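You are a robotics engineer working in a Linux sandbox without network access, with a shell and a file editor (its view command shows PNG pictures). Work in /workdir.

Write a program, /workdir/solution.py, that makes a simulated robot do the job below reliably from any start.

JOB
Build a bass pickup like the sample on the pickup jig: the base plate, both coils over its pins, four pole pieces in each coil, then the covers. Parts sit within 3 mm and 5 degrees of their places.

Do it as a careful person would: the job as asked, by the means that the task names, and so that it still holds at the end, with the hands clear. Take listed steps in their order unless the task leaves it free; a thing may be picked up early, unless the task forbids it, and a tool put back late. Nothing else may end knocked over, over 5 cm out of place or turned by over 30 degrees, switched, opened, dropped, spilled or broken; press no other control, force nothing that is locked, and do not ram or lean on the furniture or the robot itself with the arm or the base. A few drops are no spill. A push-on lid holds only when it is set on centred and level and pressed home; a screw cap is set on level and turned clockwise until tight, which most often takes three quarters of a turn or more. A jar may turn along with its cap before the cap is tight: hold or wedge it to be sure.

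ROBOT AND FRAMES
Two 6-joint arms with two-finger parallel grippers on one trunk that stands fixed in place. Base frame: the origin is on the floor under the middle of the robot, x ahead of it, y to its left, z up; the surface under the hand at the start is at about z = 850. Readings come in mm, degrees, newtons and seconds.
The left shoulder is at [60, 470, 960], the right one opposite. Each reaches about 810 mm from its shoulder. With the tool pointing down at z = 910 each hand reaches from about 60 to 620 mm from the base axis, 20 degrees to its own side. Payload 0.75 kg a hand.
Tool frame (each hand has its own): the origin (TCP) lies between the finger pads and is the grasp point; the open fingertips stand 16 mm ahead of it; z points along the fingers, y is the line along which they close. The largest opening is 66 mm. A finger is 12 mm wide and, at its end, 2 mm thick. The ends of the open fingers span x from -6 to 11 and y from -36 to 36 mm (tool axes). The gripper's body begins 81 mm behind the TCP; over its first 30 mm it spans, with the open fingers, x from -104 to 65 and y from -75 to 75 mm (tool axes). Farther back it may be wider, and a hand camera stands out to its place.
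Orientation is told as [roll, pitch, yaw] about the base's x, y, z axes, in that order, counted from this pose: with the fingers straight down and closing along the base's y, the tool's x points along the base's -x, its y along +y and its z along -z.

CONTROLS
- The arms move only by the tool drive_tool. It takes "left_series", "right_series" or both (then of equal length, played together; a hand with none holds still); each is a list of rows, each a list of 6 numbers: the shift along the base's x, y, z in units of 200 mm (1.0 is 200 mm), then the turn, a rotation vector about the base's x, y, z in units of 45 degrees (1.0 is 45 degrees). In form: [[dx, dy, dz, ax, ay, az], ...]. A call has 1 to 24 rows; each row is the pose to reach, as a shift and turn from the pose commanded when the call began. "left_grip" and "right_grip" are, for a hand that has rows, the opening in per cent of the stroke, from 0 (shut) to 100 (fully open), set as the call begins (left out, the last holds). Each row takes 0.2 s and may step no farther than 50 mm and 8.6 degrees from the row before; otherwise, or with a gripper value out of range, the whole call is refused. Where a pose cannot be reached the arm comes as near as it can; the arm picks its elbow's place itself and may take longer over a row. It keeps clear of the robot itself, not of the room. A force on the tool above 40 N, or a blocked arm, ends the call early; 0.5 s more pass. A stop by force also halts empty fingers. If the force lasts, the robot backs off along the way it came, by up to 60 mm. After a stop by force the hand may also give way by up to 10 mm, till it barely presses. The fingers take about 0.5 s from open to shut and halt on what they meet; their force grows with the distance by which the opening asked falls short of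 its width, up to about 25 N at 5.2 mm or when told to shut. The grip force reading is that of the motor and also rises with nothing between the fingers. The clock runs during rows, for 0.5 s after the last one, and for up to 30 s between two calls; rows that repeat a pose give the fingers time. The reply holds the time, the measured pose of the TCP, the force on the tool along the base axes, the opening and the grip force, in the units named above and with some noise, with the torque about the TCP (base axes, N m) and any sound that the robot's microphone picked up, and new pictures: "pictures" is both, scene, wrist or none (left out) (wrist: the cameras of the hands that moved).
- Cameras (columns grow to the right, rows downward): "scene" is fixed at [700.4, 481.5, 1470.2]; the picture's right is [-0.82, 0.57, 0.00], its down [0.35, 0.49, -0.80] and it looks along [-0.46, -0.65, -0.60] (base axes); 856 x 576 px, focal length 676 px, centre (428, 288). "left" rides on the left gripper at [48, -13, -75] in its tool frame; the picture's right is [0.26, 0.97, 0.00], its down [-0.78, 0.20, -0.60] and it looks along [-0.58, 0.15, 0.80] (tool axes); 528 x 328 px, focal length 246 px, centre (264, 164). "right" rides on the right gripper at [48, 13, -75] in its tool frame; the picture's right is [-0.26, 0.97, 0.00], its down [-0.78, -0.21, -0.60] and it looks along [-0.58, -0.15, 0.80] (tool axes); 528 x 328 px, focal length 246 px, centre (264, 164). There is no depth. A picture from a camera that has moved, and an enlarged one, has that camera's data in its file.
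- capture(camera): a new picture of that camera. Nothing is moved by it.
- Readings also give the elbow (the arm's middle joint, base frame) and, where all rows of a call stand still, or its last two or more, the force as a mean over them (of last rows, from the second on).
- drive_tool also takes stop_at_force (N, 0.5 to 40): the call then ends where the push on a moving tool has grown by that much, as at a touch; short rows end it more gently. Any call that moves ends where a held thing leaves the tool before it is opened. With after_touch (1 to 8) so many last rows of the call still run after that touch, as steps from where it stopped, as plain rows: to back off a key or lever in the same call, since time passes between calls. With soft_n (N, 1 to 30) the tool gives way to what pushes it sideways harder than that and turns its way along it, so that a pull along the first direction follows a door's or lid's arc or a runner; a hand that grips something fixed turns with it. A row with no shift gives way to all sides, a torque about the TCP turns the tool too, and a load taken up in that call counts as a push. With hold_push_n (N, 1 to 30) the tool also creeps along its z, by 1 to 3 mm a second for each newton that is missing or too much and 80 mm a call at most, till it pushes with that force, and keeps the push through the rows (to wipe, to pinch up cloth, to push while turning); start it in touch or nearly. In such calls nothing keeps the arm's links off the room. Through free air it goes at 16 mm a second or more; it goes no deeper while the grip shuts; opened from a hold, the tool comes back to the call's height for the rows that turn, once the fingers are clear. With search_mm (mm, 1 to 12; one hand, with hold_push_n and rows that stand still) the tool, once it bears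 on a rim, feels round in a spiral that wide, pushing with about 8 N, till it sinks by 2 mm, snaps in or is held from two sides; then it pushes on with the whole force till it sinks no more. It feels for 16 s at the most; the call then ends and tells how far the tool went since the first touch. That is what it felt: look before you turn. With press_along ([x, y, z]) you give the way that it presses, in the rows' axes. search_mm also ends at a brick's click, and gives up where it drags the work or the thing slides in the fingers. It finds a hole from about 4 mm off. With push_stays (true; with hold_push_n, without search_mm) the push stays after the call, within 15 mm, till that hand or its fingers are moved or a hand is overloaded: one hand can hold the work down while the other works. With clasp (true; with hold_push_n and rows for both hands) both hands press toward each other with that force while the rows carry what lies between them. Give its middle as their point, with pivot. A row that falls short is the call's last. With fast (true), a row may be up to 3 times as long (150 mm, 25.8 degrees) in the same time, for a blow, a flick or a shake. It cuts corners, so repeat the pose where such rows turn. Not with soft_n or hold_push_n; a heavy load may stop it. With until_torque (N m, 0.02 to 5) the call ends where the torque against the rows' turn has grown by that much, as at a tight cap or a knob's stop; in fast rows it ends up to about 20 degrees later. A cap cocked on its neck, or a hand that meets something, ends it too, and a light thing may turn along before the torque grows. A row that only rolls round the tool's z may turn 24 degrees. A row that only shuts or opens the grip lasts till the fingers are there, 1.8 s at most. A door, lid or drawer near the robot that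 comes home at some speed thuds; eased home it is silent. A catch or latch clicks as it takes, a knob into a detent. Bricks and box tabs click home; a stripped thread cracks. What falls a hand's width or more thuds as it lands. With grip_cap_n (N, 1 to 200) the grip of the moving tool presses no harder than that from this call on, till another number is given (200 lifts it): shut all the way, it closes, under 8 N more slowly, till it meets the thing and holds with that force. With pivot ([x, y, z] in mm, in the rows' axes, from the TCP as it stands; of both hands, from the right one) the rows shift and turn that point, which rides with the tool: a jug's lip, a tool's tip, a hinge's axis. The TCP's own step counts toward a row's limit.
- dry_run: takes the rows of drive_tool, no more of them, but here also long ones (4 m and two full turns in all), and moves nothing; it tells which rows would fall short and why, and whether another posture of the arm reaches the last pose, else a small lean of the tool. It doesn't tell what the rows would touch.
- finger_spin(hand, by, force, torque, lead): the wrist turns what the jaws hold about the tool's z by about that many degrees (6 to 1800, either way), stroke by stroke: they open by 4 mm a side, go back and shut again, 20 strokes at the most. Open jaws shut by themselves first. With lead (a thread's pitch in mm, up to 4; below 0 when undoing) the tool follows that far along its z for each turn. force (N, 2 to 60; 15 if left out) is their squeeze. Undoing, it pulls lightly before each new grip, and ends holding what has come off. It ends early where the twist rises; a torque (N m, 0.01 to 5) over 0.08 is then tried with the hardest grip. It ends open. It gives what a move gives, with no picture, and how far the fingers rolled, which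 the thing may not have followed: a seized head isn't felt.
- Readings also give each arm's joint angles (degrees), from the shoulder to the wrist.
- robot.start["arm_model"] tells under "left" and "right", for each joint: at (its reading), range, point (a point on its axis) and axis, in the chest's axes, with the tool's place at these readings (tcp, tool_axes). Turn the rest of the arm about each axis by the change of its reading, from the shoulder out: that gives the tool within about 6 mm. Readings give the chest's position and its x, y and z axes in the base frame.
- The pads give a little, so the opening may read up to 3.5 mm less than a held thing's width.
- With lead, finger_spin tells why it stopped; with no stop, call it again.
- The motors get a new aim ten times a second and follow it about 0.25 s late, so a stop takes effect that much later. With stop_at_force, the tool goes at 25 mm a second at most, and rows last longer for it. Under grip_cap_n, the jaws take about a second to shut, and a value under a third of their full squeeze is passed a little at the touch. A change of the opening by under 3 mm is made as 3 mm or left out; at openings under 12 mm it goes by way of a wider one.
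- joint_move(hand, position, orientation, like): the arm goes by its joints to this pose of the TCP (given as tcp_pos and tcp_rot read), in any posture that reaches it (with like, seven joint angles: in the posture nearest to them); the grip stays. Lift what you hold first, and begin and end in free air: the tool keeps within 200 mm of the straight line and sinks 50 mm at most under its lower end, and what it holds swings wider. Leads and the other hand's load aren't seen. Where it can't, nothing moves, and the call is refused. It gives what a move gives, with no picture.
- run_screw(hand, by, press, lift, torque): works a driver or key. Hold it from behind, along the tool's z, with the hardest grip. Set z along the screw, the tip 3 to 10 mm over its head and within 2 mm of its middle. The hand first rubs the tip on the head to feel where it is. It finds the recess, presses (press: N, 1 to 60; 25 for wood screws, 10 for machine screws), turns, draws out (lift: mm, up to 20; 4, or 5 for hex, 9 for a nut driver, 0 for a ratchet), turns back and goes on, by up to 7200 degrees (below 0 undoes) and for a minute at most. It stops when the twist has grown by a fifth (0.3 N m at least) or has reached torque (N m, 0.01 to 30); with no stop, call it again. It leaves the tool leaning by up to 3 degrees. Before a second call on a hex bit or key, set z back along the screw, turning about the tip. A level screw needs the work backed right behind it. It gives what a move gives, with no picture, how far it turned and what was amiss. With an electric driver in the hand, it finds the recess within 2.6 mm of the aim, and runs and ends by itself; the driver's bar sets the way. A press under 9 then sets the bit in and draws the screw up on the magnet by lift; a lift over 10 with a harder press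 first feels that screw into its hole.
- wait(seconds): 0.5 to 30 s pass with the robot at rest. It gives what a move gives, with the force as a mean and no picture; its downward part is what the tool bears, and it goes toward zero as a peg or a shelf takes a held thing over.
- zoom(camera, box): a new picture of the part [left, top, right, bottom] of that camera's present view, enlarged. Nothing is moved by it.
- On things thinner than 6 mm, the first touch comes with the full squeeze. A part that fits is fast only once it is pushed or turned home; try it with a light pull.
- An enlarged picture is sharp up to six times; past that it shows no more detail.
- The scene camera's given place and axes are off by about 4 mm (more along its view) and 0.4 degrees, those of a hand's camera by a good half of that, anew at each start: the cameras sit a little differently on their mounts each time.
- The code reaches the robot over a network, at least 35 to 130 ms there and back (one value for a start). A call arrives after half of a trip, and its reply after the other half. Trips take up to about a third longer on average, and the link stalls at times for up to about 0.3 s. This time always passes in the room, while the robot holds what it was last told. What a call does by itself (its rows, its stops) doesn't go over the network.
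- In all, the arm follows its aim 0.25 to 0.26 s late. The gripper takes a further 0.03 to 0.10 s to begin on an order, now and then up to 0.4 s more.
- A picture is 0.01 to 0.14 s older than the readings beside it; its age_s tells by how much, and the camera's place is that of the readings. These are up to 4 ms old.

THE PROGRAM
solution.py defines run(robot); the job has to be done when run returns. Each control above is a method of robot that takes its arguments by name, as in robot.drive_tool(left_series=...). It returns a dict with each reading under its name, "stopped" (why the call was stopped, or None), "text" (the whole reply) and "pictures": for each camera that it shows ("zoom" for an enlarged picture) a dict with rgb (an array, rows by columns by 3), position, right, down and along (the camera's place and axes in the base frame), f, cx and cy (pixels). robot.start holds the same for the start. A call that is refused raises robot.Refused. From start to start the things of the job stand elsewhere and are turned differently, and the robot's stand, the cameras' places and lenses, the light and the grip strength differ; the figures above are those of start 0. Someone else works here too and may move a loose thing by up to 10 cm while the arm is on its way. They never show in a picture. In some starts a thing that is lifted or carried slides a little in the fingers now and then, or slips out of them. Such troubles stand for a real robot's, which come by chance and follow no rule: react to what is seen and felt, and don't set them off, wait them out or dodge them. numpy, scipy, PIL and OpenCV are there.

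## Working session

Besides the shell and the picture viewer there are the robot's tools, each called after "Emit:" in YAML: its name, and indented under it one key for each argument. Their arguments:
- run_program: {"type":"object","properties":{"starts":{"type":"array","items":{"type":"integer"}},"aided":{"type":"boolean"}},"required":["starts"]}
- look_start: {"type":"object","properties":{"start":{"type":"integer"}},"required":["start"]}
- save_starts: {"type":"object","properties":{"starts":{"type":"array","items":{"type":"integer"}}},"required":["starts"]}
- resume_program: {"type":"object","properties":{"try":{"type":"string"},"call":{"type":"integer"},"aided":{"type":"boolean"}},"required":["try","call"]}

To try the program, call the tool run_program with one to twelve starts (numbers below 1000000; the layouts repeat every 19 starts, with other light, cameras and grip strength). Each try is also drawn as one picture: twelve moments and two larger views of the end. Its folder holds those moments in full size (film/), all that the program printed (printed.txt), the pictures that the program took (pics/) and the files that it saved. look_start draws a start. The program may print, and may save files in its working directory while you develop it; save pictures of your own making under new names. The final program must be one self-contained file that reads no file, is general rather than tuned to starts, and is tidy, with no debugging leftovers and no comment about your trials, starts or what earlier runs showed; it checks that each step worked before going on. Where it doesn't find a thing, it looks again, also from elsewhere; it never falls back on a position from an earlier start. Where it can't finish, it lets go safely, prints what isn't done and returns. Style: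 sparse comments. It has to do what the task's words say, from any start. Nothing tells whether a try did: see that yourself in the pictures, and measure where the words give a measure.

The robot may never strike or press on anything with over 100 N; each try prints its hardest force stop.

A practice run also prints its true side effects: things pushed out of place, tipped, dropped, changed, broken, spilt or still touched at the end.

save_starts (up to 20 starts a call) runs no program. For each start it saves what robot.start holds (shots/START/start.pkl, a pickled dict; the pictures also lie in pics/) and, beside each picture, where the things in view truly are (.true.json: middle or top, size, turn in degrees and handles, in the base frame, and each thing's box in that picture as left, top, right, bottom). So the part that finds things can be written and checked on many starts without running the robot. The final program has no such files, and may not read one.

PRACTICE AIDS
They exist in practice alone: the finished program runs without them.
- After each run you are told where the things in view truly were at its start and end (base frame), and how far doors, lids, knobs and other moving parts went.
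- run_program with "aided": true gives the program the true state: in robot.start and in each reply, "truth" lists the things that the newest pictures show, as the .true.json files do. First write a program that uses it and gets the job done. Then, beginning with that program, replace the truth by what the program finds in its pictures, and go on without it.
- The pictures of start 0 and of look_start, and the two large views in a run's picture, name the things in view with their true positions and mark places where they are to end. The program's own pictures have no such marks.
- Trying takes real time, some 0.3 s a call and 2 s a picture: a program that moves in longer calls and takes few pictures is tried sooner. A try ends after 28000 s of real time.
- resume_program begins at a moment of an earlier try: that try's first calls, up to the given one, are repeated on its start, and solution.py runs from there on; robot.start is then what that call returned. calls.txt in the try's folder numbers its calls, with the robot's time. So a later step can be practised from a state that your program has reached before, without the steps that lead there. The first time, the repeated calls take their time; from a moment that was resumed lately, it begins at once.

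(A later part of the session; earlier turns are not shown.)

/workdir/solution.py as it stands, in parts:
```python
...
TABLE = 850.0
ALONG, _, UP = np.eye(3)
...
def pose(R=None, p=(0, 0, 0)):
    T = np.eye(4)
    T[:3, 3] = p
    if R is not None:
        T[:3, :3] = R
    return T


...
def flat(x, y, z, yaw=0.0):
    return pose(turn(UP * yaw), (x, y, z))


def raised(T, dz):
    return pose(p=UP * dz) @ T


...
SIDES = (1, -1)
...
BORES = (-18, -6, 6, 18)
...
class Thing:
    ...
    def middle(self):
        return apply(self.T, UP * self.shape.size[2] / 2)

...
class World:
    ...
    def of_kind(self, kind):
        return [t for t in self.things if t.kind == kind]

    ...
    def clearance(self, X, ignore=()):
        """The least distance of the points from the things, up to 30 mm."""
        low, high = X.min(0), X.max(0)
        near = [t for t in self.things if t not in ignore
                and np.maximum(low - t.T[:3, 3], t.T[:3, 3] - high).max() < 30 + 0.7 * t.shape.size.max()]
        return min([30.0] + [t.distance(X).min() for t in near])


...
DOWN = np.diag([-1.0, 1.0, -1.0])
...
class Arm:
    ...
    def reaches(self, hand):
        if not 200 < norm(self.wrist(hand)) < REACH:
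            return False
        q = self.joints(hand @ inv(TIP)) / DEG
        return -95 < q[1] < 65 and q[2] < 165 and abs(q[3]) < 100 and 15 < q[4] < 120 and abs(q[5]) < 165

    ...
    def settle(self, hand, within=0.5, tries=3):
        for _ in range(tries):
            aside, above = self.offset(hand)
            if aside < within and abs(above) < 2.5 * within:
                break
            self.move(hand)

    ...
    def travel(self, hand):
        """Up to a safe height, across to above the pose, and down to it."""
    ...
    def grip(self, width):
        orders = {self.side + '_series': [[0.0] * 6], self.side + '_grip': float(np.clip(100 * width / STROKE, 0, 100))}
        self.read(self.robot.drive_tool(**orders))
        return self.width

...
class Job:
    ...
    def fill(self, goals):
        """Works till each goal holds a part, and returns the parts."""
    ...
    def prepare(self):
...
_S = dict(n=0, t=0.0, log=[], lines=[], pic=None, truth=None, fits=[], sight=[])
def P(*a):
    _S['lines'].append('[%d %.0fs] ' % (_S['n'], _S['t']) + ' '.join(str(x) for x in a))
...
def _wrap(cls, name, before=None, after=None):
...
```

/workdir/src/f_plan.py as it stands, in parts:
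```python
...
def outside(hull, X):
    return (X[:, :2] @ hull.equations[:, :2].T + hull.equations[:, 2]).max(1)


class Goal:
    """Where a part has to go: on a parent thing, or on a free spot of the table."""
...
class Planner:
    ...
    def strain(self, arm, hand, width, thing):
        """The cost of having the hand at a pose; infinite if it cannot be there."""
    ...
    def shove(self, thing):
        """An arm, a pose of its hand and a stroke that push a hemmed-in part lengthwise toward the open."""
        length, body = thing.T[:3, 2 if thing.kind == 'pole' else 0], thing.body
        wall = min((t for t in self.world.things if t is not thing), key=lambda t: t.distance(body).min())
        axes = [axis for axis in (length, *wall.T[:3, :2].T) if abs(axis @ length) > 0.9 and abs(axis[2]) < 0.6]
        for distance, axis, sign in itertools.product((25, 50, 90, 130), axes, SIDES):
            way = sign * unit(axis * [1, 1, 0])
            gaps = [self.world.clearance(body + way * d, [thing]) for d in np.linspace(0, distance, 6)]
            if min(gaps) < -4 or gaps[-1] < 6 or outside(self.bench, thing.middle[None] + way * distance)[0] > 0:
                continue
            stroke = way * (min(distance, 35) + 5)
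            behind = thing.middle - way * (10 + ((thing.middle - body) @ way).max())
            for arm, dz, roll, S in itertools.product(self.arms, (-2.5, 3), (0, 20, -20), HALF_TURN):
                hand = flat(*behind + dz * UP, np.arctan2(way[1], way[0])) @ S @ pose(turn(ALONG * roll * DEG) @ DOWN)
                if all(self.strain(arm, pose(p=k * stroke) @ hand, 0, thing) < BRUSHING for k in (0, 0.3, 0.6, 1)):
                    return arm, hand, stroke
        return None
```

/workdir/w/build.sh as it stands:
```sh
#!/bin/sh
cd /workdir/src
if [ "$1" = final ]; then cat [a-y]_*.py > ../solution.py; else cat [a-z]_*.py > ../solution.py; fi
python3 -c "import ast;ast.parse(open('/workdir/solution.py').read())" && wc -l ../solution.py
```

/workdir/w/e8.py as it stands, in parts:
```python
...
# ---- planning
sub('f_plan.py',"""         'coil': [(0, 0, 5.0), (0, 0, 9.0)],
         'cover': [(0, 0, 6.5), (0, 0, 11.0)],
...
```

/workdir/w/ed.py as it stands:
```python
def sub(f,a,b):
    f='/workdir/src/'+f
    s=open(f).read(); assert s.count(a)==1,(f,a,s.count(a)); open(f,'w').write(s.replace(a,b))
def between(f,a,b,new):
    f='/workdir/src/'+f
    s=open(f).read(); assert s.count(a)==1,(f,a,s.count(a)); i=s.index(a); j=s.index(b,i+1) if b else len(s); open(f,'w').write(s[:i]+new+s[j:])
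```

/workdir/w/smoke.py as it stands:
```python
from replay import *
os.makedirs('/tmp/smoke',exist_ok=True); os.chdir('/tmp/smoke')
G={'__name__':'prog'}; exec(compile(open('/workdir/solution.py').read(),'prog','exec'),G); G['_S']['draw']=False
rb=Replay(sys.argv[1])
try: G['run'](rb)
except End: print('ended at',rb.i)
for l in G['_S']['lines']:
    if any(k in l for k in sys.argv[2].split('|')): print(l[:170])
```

```bash
cd /workdir/w; python3 - <<'E'
from ed import *
sub('f_plan.py',"itertools.product((25, 50, 90, 130), axes, SIDES)","itertools.product((25, 50, 90, 130, 170), axes, SIDES)")
sub('f_plan.py',"outside(self.bench, thing.middle[None] + way * distance)[0] > 0:","outside(self.bench, thing.middle[None] + way * distance)[0] > 10:")
E
cat > exp_inject2.py <<'E'


class _Abort(Exception): pass
_left = dict(plate=['path'], coil=['path', 'wall'], cover=['path'], pole=['path', 'path']); _rng = {}
_approach = Job.approach
def _inject(job, arm, goal):
    rng = _rng.setdefault(0, np.random.default_rng(int(abs(job.arms[0].q.sum()) * 1e6)))
    k = goal.kind
    if goal.parent and _left[k] and (k != 'plate' or rng.random() < 0.6):
        how = _left[k].pop(0); now = arm.hand @ inv(arm.grasp); hand = None
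        if how == 'path':
            s = rng.uniform(0, 1) ** 1.5 if k != 'plate' else rng.uniform(0.2, 0.7)
            hand = pose(p=(goal.T - now)[:3, 3] * [s, s, 0] + UP * (TABLE + 68 - now[2, 3])) @ arm.hand
        else:
            for _ in range(80):
                t = job.world.of_kind(rng.choice(['jig', 'holder']))[0]
                T = t.T @ flat(rng.uniform(-60, 60), rng.choice([-1, 1]) * (t.shape.size[1] / 2 + 12 + 1.5), 13, rng.choice([0, np.pi]))
                h = T @ arm.grasp
                if job.planner.strain(arm, h, 30, None) < 20 and outside(job.planner.bench, T[None, :3, 3])[0] < -20 and job.world.clearance(Thing(k, raised(T, -13)).body) > 0:
                    hand = h; break
        if hand is not None and arm.reaches(hand):
            arm.travel(raised(hand, 10)); arm.settle(hand)
            P('DROP', k, how, hand[:3, 3].round())
            try: arm.grip(arm.width + 6)
            finally:
                arm.robot.wait(seconds=1.5)
                if sum(l.count('thud') for l in _S['lines'][-5:]) > 1: raise _Abort('fell off')
    _left['plate'] = []
    return _approach(job, arm, goal)
Job.approach = _inject
def _build(job):
    job.prepare()
    plate, = job.fill([Goal('plate', flat(0, 0, 20), job.world.of_kind('jig')[0])])
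    coils = job.fill([Goal('coil', flat(30 * s, -17 * s, 3), plate) for s in SIDES])
    job.fill([Goal('pole', flat(x, 0, 0), coil) for coil in coils for x in BORES][:8 if _S.get('all') else 2])
    job.fill([Goal('cover', np.eye(4), coil) for coil in coils][:1])
Job.build = _build
def _true(r, j, k, p, *a):
    if j.world.lost_at is not None and _S['truth']:
        t = [t for t in _S['truth'] if k in t['name'] and 'rest' not in t['name'] and 'holder' not in t['name']]
        if t: t = min(t, key=lambda t: norm((p - t['centre'])[:2])); P('  TRUE', t['centre'], 'yaw', t['yaw'], 'tilt', t['tilt'])
_wrap(Job, 'examine', after=_true)
E
./build.sh; cat exp_inject2.py >> ../solution.py; cat > inj.sh <<'E'
#!/bin/sh
cd /workdir; grep -E 'DROP|TRUE|ROUTE|MISHAP|SHOVE|PLACED|SET DOWN|NOT |cpu' runs/$1/trace.txt | sed 's/  */ /g; s/ right / r /; s/ left / l /' | cut -c1-${2:-110} | awk '!/TRUE/ || prev!~/TRUE/ {print} {prev=$0}'
E
chmod +x inj.sh; timeout 200 python3 smoke.py 014_start23 'MISHAP|Trace|Error|PLACED' | head
```

```text
1969 ../solution.py
diverged at 81 wait joint_move
ended at 81
```

Emit:
run_program:
  starts: [54,55,56,58,59,60,62,63,64,66]
  aided: true

```text
start 54: the program ran to its end; ended at 431 s after 265 calls; force stops 0; side effects: none; picture: runs/017_start54/film.png
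truly, at the start (base frame, mm): base plate middle [412.0, -36.0, 867.0], turned -92.0 degrees; pickup coil middle [470.0, -418.0, 857.0], turned -56.0 degrees; pickup cover middle [377.0, -473.0, 858.0], turned 114.0 degrees; pole piece middle [527.0, 124.0, 859.0], turned -94.0 degrees; pole piece middle [482.0, -33.0, 859.0], turned -98.0 degrees; pole piece middle [443.0, 66.0, 859.0], turned -79.0 degrees; pole piece middle [525.0, -97.0, 867.0], turned -104.0 degrees; pickup coil middle [384.0, -557.0, 857.0], turned -25.0 degrees; pickup cover middle [562.0, -405.0, 858.0], turned 64.0 degrees; pole piece middle [544.0, 70.0, 859.0], turned 36.0 degrees; pole piece middle [478.0, 36.0, 859.0], turned -69.0 degrees; pole piece middle [346.0, -38.0, 859.0], turned -32.0 degrees; pole piece middle [564.0, -106.0, 867.0], turned -104.0 degrees; plate rest middle [412.0, -36.0, 856.0], turned -92.0 degrees; sample pickup middle [561.0, -250.0, 877.0], turned -90.0 degrees; pole piece holder middle [558.0, -43.0, 857.0], turned -104.0 degrees
truly, at the end (base frame, mm): base plate middle [435.0, -250.0, 875.0], turned 90.0 degrees; pickup coil middle [493.0, -260.0, 857.0], turned -90.0 degrees; pickup cover middle [377.0, -473.0, 858.0], turned 114.0 degrees; pole piece middle [527.0, 124.0, 859.0], turned -94.0 degrees; pole piece middle [482.0, -33.0, 859.0], turned -98.0 degrees; pole piece middle [443.0, 66.0, 859.0], turned -79.0 degrees; pole piece middle [525.0, -97.0, 867.0], turned -104.0 degrees; pickup coil middle [452.0, -220.0, 881.0], turned 90.0 degrees; pickup cover middle [562.0, -405.0, 858.0], turned 64.0 degrees; pole piece middle [544.0, 70.0, 859.0], turned 36.0 degrees; pole piece middle [478.0, 36.0, 859.0], turned -69.0 degrees; pole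 piece middle [346.0, -38.0, 859.0], turned -32.0 degrees; pole piece middle [564.0, -106.0, 867.0], turned -104.0 degrees
truly, parts that move: workbox handle turns from 0 (shut) to 72 (open) degrees: -0 at the start, -0 to -0 on the way, -0 at the end; test button slides from 0 (shut) to 4 (open) mm: -0 at the start, -0 to -0 on the way, -0 at the end
Trying again: the coil is not in the fingers
Trying again: the coil is not in the fingers
Trying again: the coil is not where it was
Trying again: the coil is not where it was
Trying again: the coil is not where it was
Trying again: the coil is not where it was
Trying again: the coil is not where it was
Stopped: the coil is not where it was
Not done: 1 of 2 coil parts are not in place.
Not done: 2 of 2 cover parts are not in place.
Not done: 8 of 8 pole parts are not in place.

start 55: the program ran to its end; ended at 96 s after 75 calls; force stops 0; side effects: none; picture: runs/017_start55/film.png
truly, at the start (base frame, mm): base plate middle [341.0, -2.0, 867.0], turned -98.0 degrees; pickup coil middle [524.0, -392.0, 857.0], turned 151.0 degrees; pickup cover middle [377.0, -436.0, 858.0], turned -2.0 degrees; pole piece middle [321.0, 163.0, 859.0], turned -37.0 degrees; pole piece middle [353.0, 106.0, 859.0], turned -25.0 degrees; pole piece middle [407.0, 23.0, 859.0], turned -8.0 degrees; pole piece middle [455.0, -45.0, 867.0], turned -90.0 degrees; pickup coil middle [323.0, -322.0, 857.0], turned -102.0 degrees; pickup cover middle [439.0, -367.0, 858.0], turned 107.0 degrees; pole piece middle [276.0, 35.0, 859.0], turned 33.0 degrees; pole piece middle [467.0, 175.0, 859.0], turned 140.0 degrees; pole piece middle [518.0, 40.0, 859.0], turned 134.0 degrees; pole piece middle [495.0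, -45.0, 867.0], turned -90.0 degrees; plate rest middle [341.0, -2.0, 856.0], turned -98.0 degrees; sample pickup middle [511.0, -200.0, 877.0], turned -90.0 degrees; pole piece holder middle [475.0, 15.0, 857.0], turned -90.0 degrees
truly, at the end (base frame, mm): base plate middle [353.0, -74.0, 862.0], turned -113.0 degrees; pickup coil middle [524.0, -392.0, 857.0], turned 151.0 degrees; pickup cover middle [377.0, -436.0, 858.0], turned -2.0 degrees; pole piece middle [321.0, 163.0, 859.0], turned -37.0 degrees; pole piece middle [353.0, 106.0, 859.0], turned -25.0 degrees; pole piece middle [407.0, 23.0, 859.0], turned -8.0 degrees; pole piece middle [455.0, -45.0, 867.0], turned -90.0 degrees; pickup coil middle [323.0, -322.0, 857.0], turned -102.0 degrees; pickup cover middle [439.0, -367.0, 858.0], turned 107.0 degrees; pole piece middle [276.0, 35.0, 859.0], turned 33.0 degrees; pole piece middle [467.0, 175.0, 859.0], turned 140.0 degrees; pole piece middle [518.0, 40.0, 859.0], turned 134.0 degrees; pole piece middle [495.0, -45.0, 867.0], turned -90.0 degrees; sample pickup middle [511.0, -200.0, 877.0], turned -90.0 degrees
truly, parts that move: workbox handle turns from 0 (shut) to 72 (open) degrees: -0 at the start, -0 to -0 on the way, -0 at the end
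Trying again: the plate is not in the fingers
Trying again: no plate is within reach
Trying again: no plate is within reach
Trying again: no plate is within reach
Trying again: no plate is within reach
Trying again: no plate is within reach
Stopped: no plate is within reach
Not done: 1 of 1 plate parts are not in place.
Not done: 2 of 2 coil parts are not in place.
Not done: 2 of 2 cover parts are not in place.
Not done: 8 of 8 pole parts are not in place.

start 56: the program ran to its end; ended at 709 s after 361 calls; force stops 0; side effects: none; picture: runs/017_start56/film.png
truly, at the start (base frame, mm): base plate middle [304.0, 154.0, 867.0], turned -90.0 degrees; pickup coil middle [352.0, -307.0, 857.0], turned -41.0 degrees; pickup cover middle [449.0, -292.0, 858.0], turned 90.0 degrees; pole piece middle [374.0, 208.0, 859.0], turned -73.0 degrees; pole piece middle [367.0, 108.0, 859.0], turned -124.0 degrees; pole piece middle [321.0, 296.0, 859.0], turned -14.0 degrees; pole piece middle [410.0, 49.0, 867.0], turned -91.0 degrees; pickup coil middle [264.0, -307.0, 857.0], turned 61.0 degrees; pickup cover middle [328.0, -401.0, 858.0], turned 6.0 degrees; pole piece middle [360.0, 289.0, 859.0], turned -141.0 degrees; pole piece middle [443.0, 258.0, 859.0], turned 48.0 degrees; pole piece middle [388.0, 122.0, 859.0], turned -143.0 degrees; pole piece middle [450.0, 48.0, 867.0], turned -91.0 degrees; sample pickup middle [461.0, -100.0, 877.0], turned -90.0 degrees; plate rest middle [304.0, 154.0, 856.0], turned -90.0 degrees; pole piece holder middle [431.0, 108.0, 857.0], turned -91.0 degrees
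truly, at the end (base frame, mm): base plate middle [335.0, -100.0, 875.0], turned -90.0 degrees; pickup coil middle [318.0, -130.0, 881.0], turned -90.0 degrees; pickup cover middle [449.0, -292.0, 858.0], turned 90.0 degrees; pole piece middle [374.0, 208.0, 859.0], turned -73.0 degrees; pole piece middle [367.0, 108.0, 859.0], turned -124.0 degrees; pole piece middle [410.0, 49.0, 867.0], turned -91.0 degrees; pickup coil middle [279.0, -82.0, 857.0], turned -90.0 degrees; pickup cover middle [328.0, -401.0, 858.0], turned 6.0 degrees; pole piece middle [360.0, 289.0, 859.0], turned -141.0 degrees; pole piece middle [443.0, 258.0, 859.0], turned 48.0 degrees; pole piece middle [388.0, 122.0, 859.0], turned -143.0 degrees; pole piece middle [450.0, 48.0, 867.0], turned -91.0 degrees; plate rest middle [304.0, 155.0, 856.0], turned -90.0 degrees; nine-volt battery middle [585.0, -265.0, 874.0], turned -117.0 degrees
truly, parts that move: workbox handle turns from 0 (shut) to 72 (open) degrees: -0 at the start, -0 to -0 on the way, -0 at the end; test button slides from 0 (shut) to 4 (open) mm: -0 at the start, -0 to -0 on the way, -0 at the end
Trying again: the coil is not in the fingers
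Trying again: the coil is not in the fingers
Trying again: the coil is not where it was
Trying again: the coil is not where it was
Trying again: the coil is not where it was
Trying again: the coil is not where it was
Trying again: the coil is not where it was
Stopped: the coil is not where it was
Not done: 1 of 2 coil parts are not in place.
Not done: 2 of 2 cover parts are not in place.
Not done: 8 of 8 pole parts are not in place.

start 58: the program ran to its end; ended at 600 s after 299 calls; force stops 0; side effects: none; picture: runs/017_start58/film.png
truly, at the start (base frame, mm): base plate middle [428.0, 43.0, 867.0], turned -97.0 degrees; pickup coil middle [369.0, -295.0, 857.0], turned -129.0 degrees; pickup cover middle [393.0, -408.0, 858.0], turned 127.0 degrees; pole piece middle [471.0, 217.0, 859.0], turned 13.0 degrees; pole piece middle [431.0, 175.0, 859.0], turned 65.0 degrees; pole piece middle [401.0, 187.0, 859.0], turned -149.0 degrees; pole piece middle [505.0, 5.0, 867.0], turned -90.0 degrees; pickup coil middle [499.0, -371.0, 857.0], turned -76.0 degrees; pickup cover middle [611.0, -318.0, 858.0], turned 163.0 degrees; pole piece middle [376.0, 216.0, 859.0], turned -65.0 degrees; pole piece middle [484.0, 178.0, 859.0], turned -27.0 degrees; pole piece middle [545.0, 45.0, 867.0], turned -90.0 degrees; pole piece middle [545.0, 5.0, 867.0], turned -90.0 degrees; plate rest middle [428.0, 43.0, 856.0], turned -97.0 degrees; pole piece holder middle [525.0, 65.0, 857.0], turned -90.0 degrees; sample pickup middle [561.0, -150.0, 877.0], turned -90.0 degrees
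truly, at the end (base frame, mm): base plate middle [435.0, -151.0, 875.0], turned -90.0 degrees; pickup coil middle [490.0, -108.0, 857.0], turned 90.0 degrees; pickup cover middle [393.0, -408.0, 858.0], turned 127.0 degrees; pole piece middle [471.0, 217.0, 859.0], turned 13.0 degrees; pole piece middle [431.0, 175.0, 859.0], turned 65.0 degrees; pole piece middle [401.0, 187.0, 859.0], turned -149.0 degrees; pole piece middle [505.0, 5.0, 867.0], turned -90.0 degrees; pickup coil middle [418.0, -180.0, 881.0], turned 90.0 degrees; pickup cover middle [611.0, -318.0, 858.0], turned 163.0 degrees; pole piece middle [376.0, 216.0, 859.0], turned -65.0 degrees; pole piece middle [484.0, 178.0, 859.0], turned -27.0 degrees; pole piece middle [545.0, 45.0, 867.0], turned -90.0 degrees; pole piece middle [545.0, 5.0, 867.0], turned -90.0 degrees
Trying again: the plate is not in the fingers
Trying again: the plate is not where it was
Trying again: the plate is not where it was
Trying again: the plate is not where it was
Trying again: the plate is not where it was
Trying again: the plate is not where it was
Trying again: the coil is not in the fingers
Trying again: the coil is not in the fingers
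Trying again: no coil is within reach
Trying again: no coil is within reach
Trying again: no coil is within reach
Trying again: no coil is within reach
Trying again: no coil is within reach
Stopped: no coil is within reach
Not done: 1 of 2 coil parts are not in place.
Not done: 2 of 2 cover parts are not in place.
Not done: 8 of 8 pole parts are not in place.

start 59: the program ran to its end; ended at 627 s after 401 calls; force stops 0; side effects: none; picture: runs/017_start59/film.png
truly, at the start (base frame, mm): base plate middle [310.0, 115.0, 867.0], turned -90.0 degrees; pickup coil middle [328.0, -339.0, 857.0], turned -41.0 degrees; pickup cover middle [453.0, -294.0, 858.0], turned 53.0 degrees; pole piece middle [365.0, 119.0, 859.0], turned -49.0 degrees; pole piece middle [328.0, 245.0, 859.0], turned -160.0 degrees; pole piece middle [455.0, 248.0, 859.0], turned -99.0 degrees; pole piece middle [413.0, 45.0, 867.0], turned -99.0 degrees; pickup coil middle [279.0, -409.0, 857.0], turned -30.0 degrees; pickup cover middle [254.0, -290.0, 858.0], turned -98.0 degrees; pole piece middle [274.0, 242.0, 859.0], turned -76.0 degrees; pole piece middle [402.0, 228.0, 859.0], turned 43.0 degrees; pole piece middle [373.0, 161.0, 859.0], turned 87.0 degrees; pole piece middle [453.0, 39.0, 867.0], turned -99.0 degrees; plate rest middle [310.0, 115.0, 856.0], turned -90.0 degrees; sample pickup middle [461.0, -100.0, 877.0], turned -90.0 degrees; pole piece holder middle [442.0, 101.0, 857.0], turned -99.0 degrees
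truly, at the end (base frame, mm): base plate middle [335.0, -100.0, 875.0], turned 90.0 degrees; pickup coil middle [277.0, -47.0, 857.0], turned 88.0 degrees; pickup cover middle [453.0, -294.0, 858.0], turned 53.0 degrees; pole piece middle [365.0, 119.0, 859.0], turned -49.0 degrees; pole piece middle [328.0, 245.0, 859.0], turned -160.0 degrees; pole piece middle [455.0, 248.0, 859.0], turned -99.0 degrees; pole piece middle [413.0, 45.0, 867.0], turned -99.0 degrees; pickup coil middle [352.0, -70.0, 881.0], turned 90.0 degrees; pickup cover middle [254.0, -290.0, 858.0], turned -98.0 degrees; pole piece middle [274.0, 242.0, 859.0], turned -76.0 degrees; pole piece middle [402.0, 228.0, 859.0], turned 43.0 degrees; pole piece middle [373.0, 161.0, 859.0], turned 87.0 degrees; pole piece middle [453.0, 39.0, 867.0], turned -99.0 degrees; guitar pick middle [562.0, 355.0, 851.0], turned -90.0 degrees; guitar pick middle [548.0, 308.0, 851.0], turned -53.0 degrees; plate rest middle [310.0, 115.0, 856.0], turned -90.0 degrees
truly, parts that move: workbox handle turns from 0 (shut) to 72 (open) degrees: -0 at the start, -0 to -0 on the way, -0 at the end; front workbox catch turns from 0 (shut) to 180 (open) degrees: 0 at the start, 0 to 0 on the way, 0 at the end
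Trying again: the plate is not in the fingers
Trying again: the coil is not in the fingers
Trying again: the coil is not where it was
Trying again: the coil cannot be put there as it is held
Trying again: the coil is not in the fingers
Trying again: the coil is not where it was
Trying again: the coil is not where it was
Trying again: the coil is not where it was
Stopped: the coil is not where it was
Not done: 1 of 2 coil parts are not in place.
Not done: 2 of 2 cover parts are not in place.
Not done: 8 of 8 pole parts are not in place.

start 60: the program ran to its end; ended at 480 s after 272 calls; force stops 0; side effects: bp coil0 is still touched; picture: runs/017_start60/film.png
truly, at the start (base frame, mm): base plate middle [310.0, 15.0, 867.0], turned -90.0 degrees; pickup coil middle [262.0, -118.0, 857.0], turned -98.0 degrees; pickup cover middle [501.0, -349.0, 858.0], turned 126.0 degrees; pole piece middle [249.0, 67.0, 859.0], turned -118.0 degrees; pole piece middle [288.0, 132.0, 859.0], turned -117.0 degrees; pole piece middle [399.0, 189.0, 859.0], turned -173.0 degrees; pole piece middle [421.0, -31.0, 867.0], turned -94.0 degrees; pickup coil middle [356.0, -452.0, 857.0], turned 117.0 degrees; pickup cover middle [297.0, -370.0, 858.0], turned 164.0 degrees; pole piece middle [463.0, 115.0, 859.0], turned 160.0 degrees; pole piece middle [368.0, 51.0, 859.0], turned -141.0 degrees; pole piece middle [247.0, 31.0, 859.0], turned 83.0 degrees; pole piece middle [461.0, -34.0, 867.0], turned -94.0 degrees; plate rest middle [310.0, 15.0, 856.0], turned -90.0 degrees; sample pickup middle [461.0, -200.0, 877.0], turned -90.0 degrees; pole piece holder middle [446.0, 28.0, 857.0], turned -94.0 degrees
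truly, at the end (base frame, mm): base plate middle [335.0, -200.0, 875.0], turned -90.0 degrees; pickup coil middle [170.0, -107.0, 840.0], turned -51.0 degrees; pickup cover middle [501.0, -349.0, 858.0], turned 126.0 degrees; pole piece middle [249.0, 67.0, 859.0], turned -118.0 degrees; pole piece middle [288.0, 132.0, 859.0], turned -117.0 degrees; pole piece middle [399.0, 189.0, 859.0], turned -173.0 degrees; pole piece middle [421.0, -31.0, 867.0], turned -94.0 degrees; pickup coil middle [279.0, -170.0, 857.0], turned -92.0 degrees; pickup cover middle [297.0, -370.0, 858.0], turned 164.0 degrees; pole piece middle [463.0, 115.0, 859.0], turned 160.0 degrees; pole piece middle [368.0, 51.0, 859.0], turned -141.0 degrees; pole piece middle [247.0, 31.0, 859.0], turned 83.0 degrees; pole piece middle [461.0, -34.0, 867.0], turned -94.0 degrees; nine-volt battery middle [585.0, -365.0, 874.0], turned -117.0 degrees; sample pickup middle [461.0, -200.0, 877.0], turned -90.0 degrees; guitar pick middle [562.0, 255.0, 851.0], turned -90.0 degrees
truly, parts that move: workbox handle turns from 0 (shut) to 72 (open) degrees: -0 at the start, -0 to -0 on the way, -0 at the end
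Trying again: the plate is not in the fingers
Trying again: the coil is not in the fingers
Trying again: the coil is not where it was
Trying again: the coil is not in the fingers
Trying again: no coil is within reach
Trying again: no coil is within reach
Trying again: no coil is within reach
Trying again: no coil is within reach
Stopped: no coil is within reach
Not done: 2 of 2 coil parts are not in place.
Not done: 2 of 2 cover parts are not in place.
Not done: 8 of 8 pole parts are not in place.

start 62: the program ran to its end; ended at 1067 s after 428 calls; force stops 0; side effects: none; picture: runs/017_start62/film.png
truly, at the start (base frame, mm): base plate middle [312.0, 11.0, 867.0], turned -90.0 degrees; pickup coil middle [499.0, -371.0, 857.0], turned -18.0 degrees; pickup cover middle [328.0, -428.0, 858.0], turned 121.0 degrees; pole piece middle [250.0, 101.0, 859.0], turned 83.0 degrees; pole piece middle [267.0, 142.0, 859.0], turned 55.0 degrees; pole piece middle [242.0, 40.0, 859.0], turned 4.0 degrees; pole piece middle [414.0, -50.0, 867.0], turned -87.0 degrees; pickup coil middle [422.0, -410.0, 857.0], turned 128.0 degrees; pickup cover middle [295.0, -331.0, 858.0], turned -97.0 degrees; pole piece middle [338.0, 151.0, 859.0], turned 158.0 degrees; pole piece middle [368.0, 4.0, 859.0], turned -102.0 degrees; pole piece middle [381.0, 141.0, 859.0], turned -98.0 degrees; pole piece middle [454.0, -48.0, 867.0], turned -87.0 degrees; plate rest middle [312.0, 11.0, 856.0], turned -90.0 degrees; pole piece holder middle [431.0, 11.0, 857.0], turned -87.0 degrees; sample pickup middle [461.0, -200.0, 877.0], turned -90.0 degrees
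truly, at the end (base frame, mm): base plate middle [335.0, -200.0, 875.0], turned -90.0 degrees; pickup coil middle [406.0, -244.0, 879.0], turned -19.0 degrees; pickup cover middle [328.0, -428.0, 858.0], turned 121.0 degrees; pole piece middle [250.0, 101.0, 859.0], turned 83.0 degrees; pole piece middle [267.0, 142.0, 859.0], turned 55.0 degrees; pole piece middle [242.0, 40.0, 859.0], turned 4.0 degrees; pole piece middle [414.0, -50.0, 867.0], turned -87.0 degrees; pickup coil middle [385.0, -39.0, 857.0], turned -87.0 degrees; pickup cover middle [295.0, -331.0, 858.0], turned -97.0 degrees; pole piece middle [338.0, 151.0, 859.0], turned 158.0 degrees; pole piece middle [368.0, 4.0, 859.0], turned -102.0 degrees; pole piece middle [381.0, 141.0, 859.0], turned -98.0 degrees; pole piece middle [454.0, -48.0, 867.0], turned -87.0 degrees; nine-volt battery middle [585.0, -365.0, 874.0], turned -117.0 degrees; sample pickup middle [461.0, -200.0, 877.0], turned -90.0 degrees
truly, parts that move: workbox handle turns from 0 (shut) to 72 (open) degrees: -0 at the start, -0 to -0 on the way, -0 at the end; test button slides from 0 (shut) to 4 (open) mm: -0 at the start, -0 to -0 on the way, -0 at the end
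Trying again: the plate is not in the fingers
Trying again: the coil is not in the fingers
Trying again: the coil is not in the fingers
Trying again: no coil is within reach
Trying again: no coil is within reach
Trying again: no coil is within reach
Trying again: no coil is within reach
Trying again: no coil is within reach
Stopped: no coil is within reach
Not done: 2 of 2 coil parts are not in place.
Not done: 2 of 2 cover parts are not in place.
Not done: 8 of 8 pole parts are not in place.

start 63: the program ran to its end; ended at 287 s after 220 calls; force stops 0; side effects: none; picture: runs/017_start63/film.png
truly, at the start (base frame, mm): base plate middle [418.0, 108.0, 867.0], turned -91.0 degrees; pickup coil middle [575.0, -249.0, 857.0], turned 97.0 degrees; pickup cover middle [357.0, -52.0, 858.0], turned 111.0 degrees; pole piece middle [360.0, 134.0, 859.0], turned 139.0 degrees; pole piece middle [445.0, 230.0, 859.0], turned -139.0 degrees; pole piece middle [568.0, 139.0, 859.0], turned -55.0 degrees; pole piece middle [505.0, 55.0, 867.0], turned -90.0 degrees; pickup coil middle [486.0, -369.0, 857.0], turned 54.0 degrees; pickup cover middle [467.0, -274.0, 858.0], turned 98.0 degrees; pole piece middle [538.0, 257.0, 859.0], turned -68.0 degrees; pole piece middle [429.0, 283.0, 859.0], turned 150.0 degrees; pole piece middle [545.0, 95.0, 867.0], turned -90.0 degrees; pole piece middle [545.0, 55.0, 867.0], turned -90.0 degrees; plate rest middle [418.0, 108.0, 856.0], turned -91.0 degrees; pole piece holder middle [525.0, 115.0, 857.0], turned -90.0 degrees; sample pickup middle [561.0, -100.0, 877.0], turned -90.0 degrees
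truly, at the end (base frame, mm): base plate middle [435.0, -100.0, 875.0], turned -90.0 degrees; pickup coil middle [494.0, -131.0, 857.0], turned -90.0 degrees; pickup cover middle [357.0, -52.0, 858.0], turned 111.0 degrees; pole piece middle [360.0, 134.0, 859.0], turned 139.0 degrees; pole piece middle [445.0, 230.0, 859.0], turned -139.0 degrees; pole piece middle [568.0, 139.0, 859.0], turned -55.0 degrees; pole piece middle [505.0, 55.0, 867.0], turned -90.0 degrees; pickup coil middle [417.0, -131.0, 881.0], turned 90.0 degrees; pickup cover middle [467.0, -274.0, 858.0], turned 98.0 degrees; pole piece middle [538.0, 257.0, 859.0], turned -68.0 degrees; pole piece middle [429.0, 283.0, 859.0], turned 150.0 degrees; pole piece middle [545.0, 95.0, 867.0], turned -90.0 degrees; pole piece middle [545.0, 55.0, 867.0], turned -90.0 degrees
truly, parts that move: test button slides from 0 (shut) to 4 (open) mm: -0 at the start, -0 to -0 on the way, -0 at the end
Trying again: the coil is not in the fingers
Trying again: the coil is not in the fingers
Trying again: no coil is within reach
Trying again: no coil is within reach
Trying again: no coil is within reach
Trying again: no coil is within reach
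Trying again: no coil is within reach
Stopped: no coil is within reach
Not done: 1 of 2 coil parts are not in place.
Not done: 2 of 2 cover parts are not in place.
Not done: 8 of 8 pole parts are not in place.

start 64: the program ran to its end; ended at 657 s after 338 calls; force stops 0; side effects: none; picture: runs/017_start64/film.png
truly, at the start (base frame, mm): base plate middle [295.0, 61.0, 867.0], turned -86.0 degrees; pickup coil middle [270.0, -321.0, 857.0], turned -60.0 degrees; pickup cover middle [493.0, -307.0, 858.0], turned -87.0 degrees; pole piece middle [356.0, 81.0, 859.0], turned 63.0 degrees; pole piece middle [405.0, 246.0, 859.0], turned 73.0 degrees; pole piece middle [405.0, 45.0, 867.0], turned -90.0 degrees; pole piece middle [405.0, 5.0, 867.0], turned -90.0 degrees; pickup coil middle [371.0, -393.0, 857.0], turned -112.0 degrees; pickup cover middle [434.0, -400.0, 858.0], turned 105.0 degrees; pole piece middle [406.0, 180.0, 859.0], turned -111.0 degrees; pole piece middle [331.0, 167.0, 859.0], turned 177.0 degrees; pole piece middle [339.0, 198.0, 859.0], turned -180.0 degrees; pole piece middle [445.0, 5.0, 867.0], turned -90.0 degrees; plate rest middle [295.0, 61.0, 856.0], turned -86.0 degrees; sample pickup middle [461.0, -150.0, 877.0], turned -90.0 degrees; pole piece holder middle [425.0, 65.0, 857.0], turned -90.0 degrees
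truly, at the end (base frame, mm): base plate middle [335.0, -150.0, 875.0], turned 90.0 degrees; pickup coil middle [278.0, -129.0, 857.0], turned 90.0 degrees; pickup cover middle [493.0, -307.0, 858.0], turned -87.0 degrees; pole piece middle [356.0, 81.0, 859.0], turned 63.0 degrees; pole piece middle [405.0, 246.0, 859.0], turned 73.0 degrees; pole piece middle [405.0, 45.0, 867.0], turned -90.0 degrees; pole piece middle [405.0, 5.0, 867.0], turned -90.0 degrees; pickup coil middle [352.0, -120.0, 881.0], turned -90.0 degrees; pickup cover middle [434.0, -400.0, 858.0], turned 105.0 degrees; pole piece middle [406.0, 180.0, 859.0], turned -111.0 degrees; pole piece middle [331.0, 167.0, 859.0], turned 177.0 degrees; pole piece middle [339.0, 198.0, 859.0], turned -180.0 degrees; pole piece middle [445.0, 5.0, 867.0], turned -90.0 degrees; nine-volt battery middle [585.0, -315.0, 874.0], turned -117.0 degrees; sample pickup middle [461.0, -150.0, 877.0], turned -90.0 degrees
truly, parts that move: front workbox catch turns from 0 (shut) to 180 (open) degrees: 0 at the start, 0 to 0 on the way, 0 at the end
Trying again: the plate is not in the fingers
Trying again: the plate is not where it was
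Trying again: the plate is not where it was
Trying again: the coil is not in the fingers
Trying again: the coil is not in the fingers
Trying again: the coil is not where it was
Trying again: the coil is not where it was
Trying again: the coil is not where it was
Trying again: the coil is not where it was
Trying again: the coil is not where it was
Stopped: the coil is not where it was
Not done: 1 of 2 coil parts are not in place.
Not done: 2 of 2 cover parts are not in place.
Not done: 8 of 8 pole parts are not in place.

start 66: the program ran to its end; ended at 384 s after 193 calls; force stops 0; side effects: none; picture: runs/017_start66/film.png
truly, at the start (base frame, mm): base plate middle [346.0, 160.0, 867.0], turned -92.0 degrees; pickup coil middle [338.0, -239.0, 857.0], turned -110.0 degrees; pickup cover middle [495.0, -349.0, 858.0], turned -2.0 degrees; pole piece middle [415.0, 203.0, 859.0], turned 34.0 degrees; pole piece middle [326.0, 280.0, 859.0], turned 175.0 degrees; pole piece middle [331.0, 333.0, 859.0], turned 84.0 degrees; pole piece middle [455.0, 105.0, 867.0], turned -90.0 degrees; pickup coil middle [544.0, -242.0, 857.0], turned -146.0 degrees; pickup cover middle [453.0, -195.0, 858.0], turned 83.0 degrees; pole piece middle [519.0, 164.0, 859.0], turned 103.0 degrees; pole piece middle [413.0, 141.0, 859.0], turned -96.0 degrees; pole piece middle [516.0, 301.0, 859.0], turned 125.0 degrees; pole piece middle [495.0, 105.0, 867.0], turned -90.0 degrees; plate rest middle [346.0, 160.0, 856.0], turned -92.0 degrees; pole piece holder middle [475.0, 165.0, 857.0], turned -90.0 degrees; sample pickup middle [511.0, -50.0, 877.0], turned -90.0 degrees
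truly, at the end (base frame, mm): base plate middle [385.0, -50.0, 875.0], turned 90.0 degrees; pickup coil middle [442.0, -27.0, 857.0], turned 93.0 degrees; pickup cover middle [495.0, -349.0, 858.0], turned -2.0 degrees; pole piece middle [415.0, 203.0, 859.0], turned 34.0 degrees; pole piece middle [326.0, 280.0, 859.0], turned 175.0 degrees; pole piece middle [331.0, 333.0, 859.0], turned 84.0 degrees; pole piece middle [455.0, 105.0, 867.0], turned -90.0 degrees; pickup coil middle [402.0, -20.0, 881.0], turned -90.0 degrees; pickup cover middle [453.0, -195.0, 858.0], turned 83.0 degrees; pole piece middle [519.0, 164.0, 859.0], turned 103.0 degrees; pole piece middle [413.0, 141.0, 859.0], turned -96.0 degrees; pole piece middle [516.0, 301.0, 859.0], turned 125.0 degrees; pole piece middle [495.0, 105.0, 867.0], turned -90.0 degrees; plate rest middle [346.0, 160.0, 856.0], turned -92.0 degrees; pole piece holder middle [475.0, 165.0, 857.0], turned -90.0 degrees
truly, parts that move: workbox handle turns from 0 (shut) to 72 (open) degrees: -0 at the start, -0 to -0 on the way, -0 at the end
Trying again: the coil is not in the fingers
Trying again: the coil is not in the fingers
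Trying again: no coil is within reach
Trying again: no coil is within reach
Trying again: no coil is within reach
Trying again: no coil is within reach
Trying again: no coil is within reach
Stopped: no coil is within reach
Not done: 1 of 2 coil parts are not in place.
Not done: 2 of 2 cover parts are not in place.
Not done: 8 of 8 pole parts are not in place.
```

```bash
cd /workdir; wc -l src/*.py; ls runs | tail -15; cat w/inj.sh; cat w/sum.sh; cat w/build.sh
```

```text
  235 src/a_geom.py
  273 src/b_vis.py
  231 src/c_world.py
  182 src/d_find.py
  284 src/e_arm.py
  226 src/f_plan.py
  443 src/g_job.py
   95 src/z_dbg.py
 1969 total
016_start48
016_start49
016_start51
016_start52
016_start53
017_start54
017_start55
017_start56
017_start58
017_start59
017_start60
017_start62
017_start63
017_start64
017_start66
#!/bin/sh
cd /workdir; grep -E 'DROP|TRUE|ROUTE|MISHAP|SHOVE|PLACED|SET DOWN|NOT |cpu' runs/$1/trace.txt | sed 's/  */ /g; s/ right / r /; s/ left / l /' | cut -c1-${2:-110} | awk '!/TRUE/ || prev!~/TRUE/ {print} {prev=$0}'
#!/bin/sh
# usage: sum.sh RUN
cd /workdir
for d in runs/$1_start*; do echo "== $d $(grep -E 'cpu' $d/trace.txt)"; grep -E 'MISHAP|BLOCKED|PRESS|NOT |REFUSED|STOPPED|SOUND|SEARCH|Traceback' $d/trace.txt | awk '/BLOCKED/ {split($0,a,"BLOCKED"); gsub(/[][]/," ",a[2]); split(a[2],b," "); if (b[2]<2.6) next} {print}' | sed 's/   */ /g; s/ [0-9]*s\]/]/' | cut -c1-70 | tr '\n' ' '; echo; done
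#!/bin/sh
cd /workdir/src
if [ "$1" = final ]; then cat [a-y]_*.py > ../solution.py; else cat [a-z]_*.py > ../solution.py; fi
python3 -c "import ast;ast.parse(open('/workdir/solution.py').read())" && wc -l ../solution.py
```

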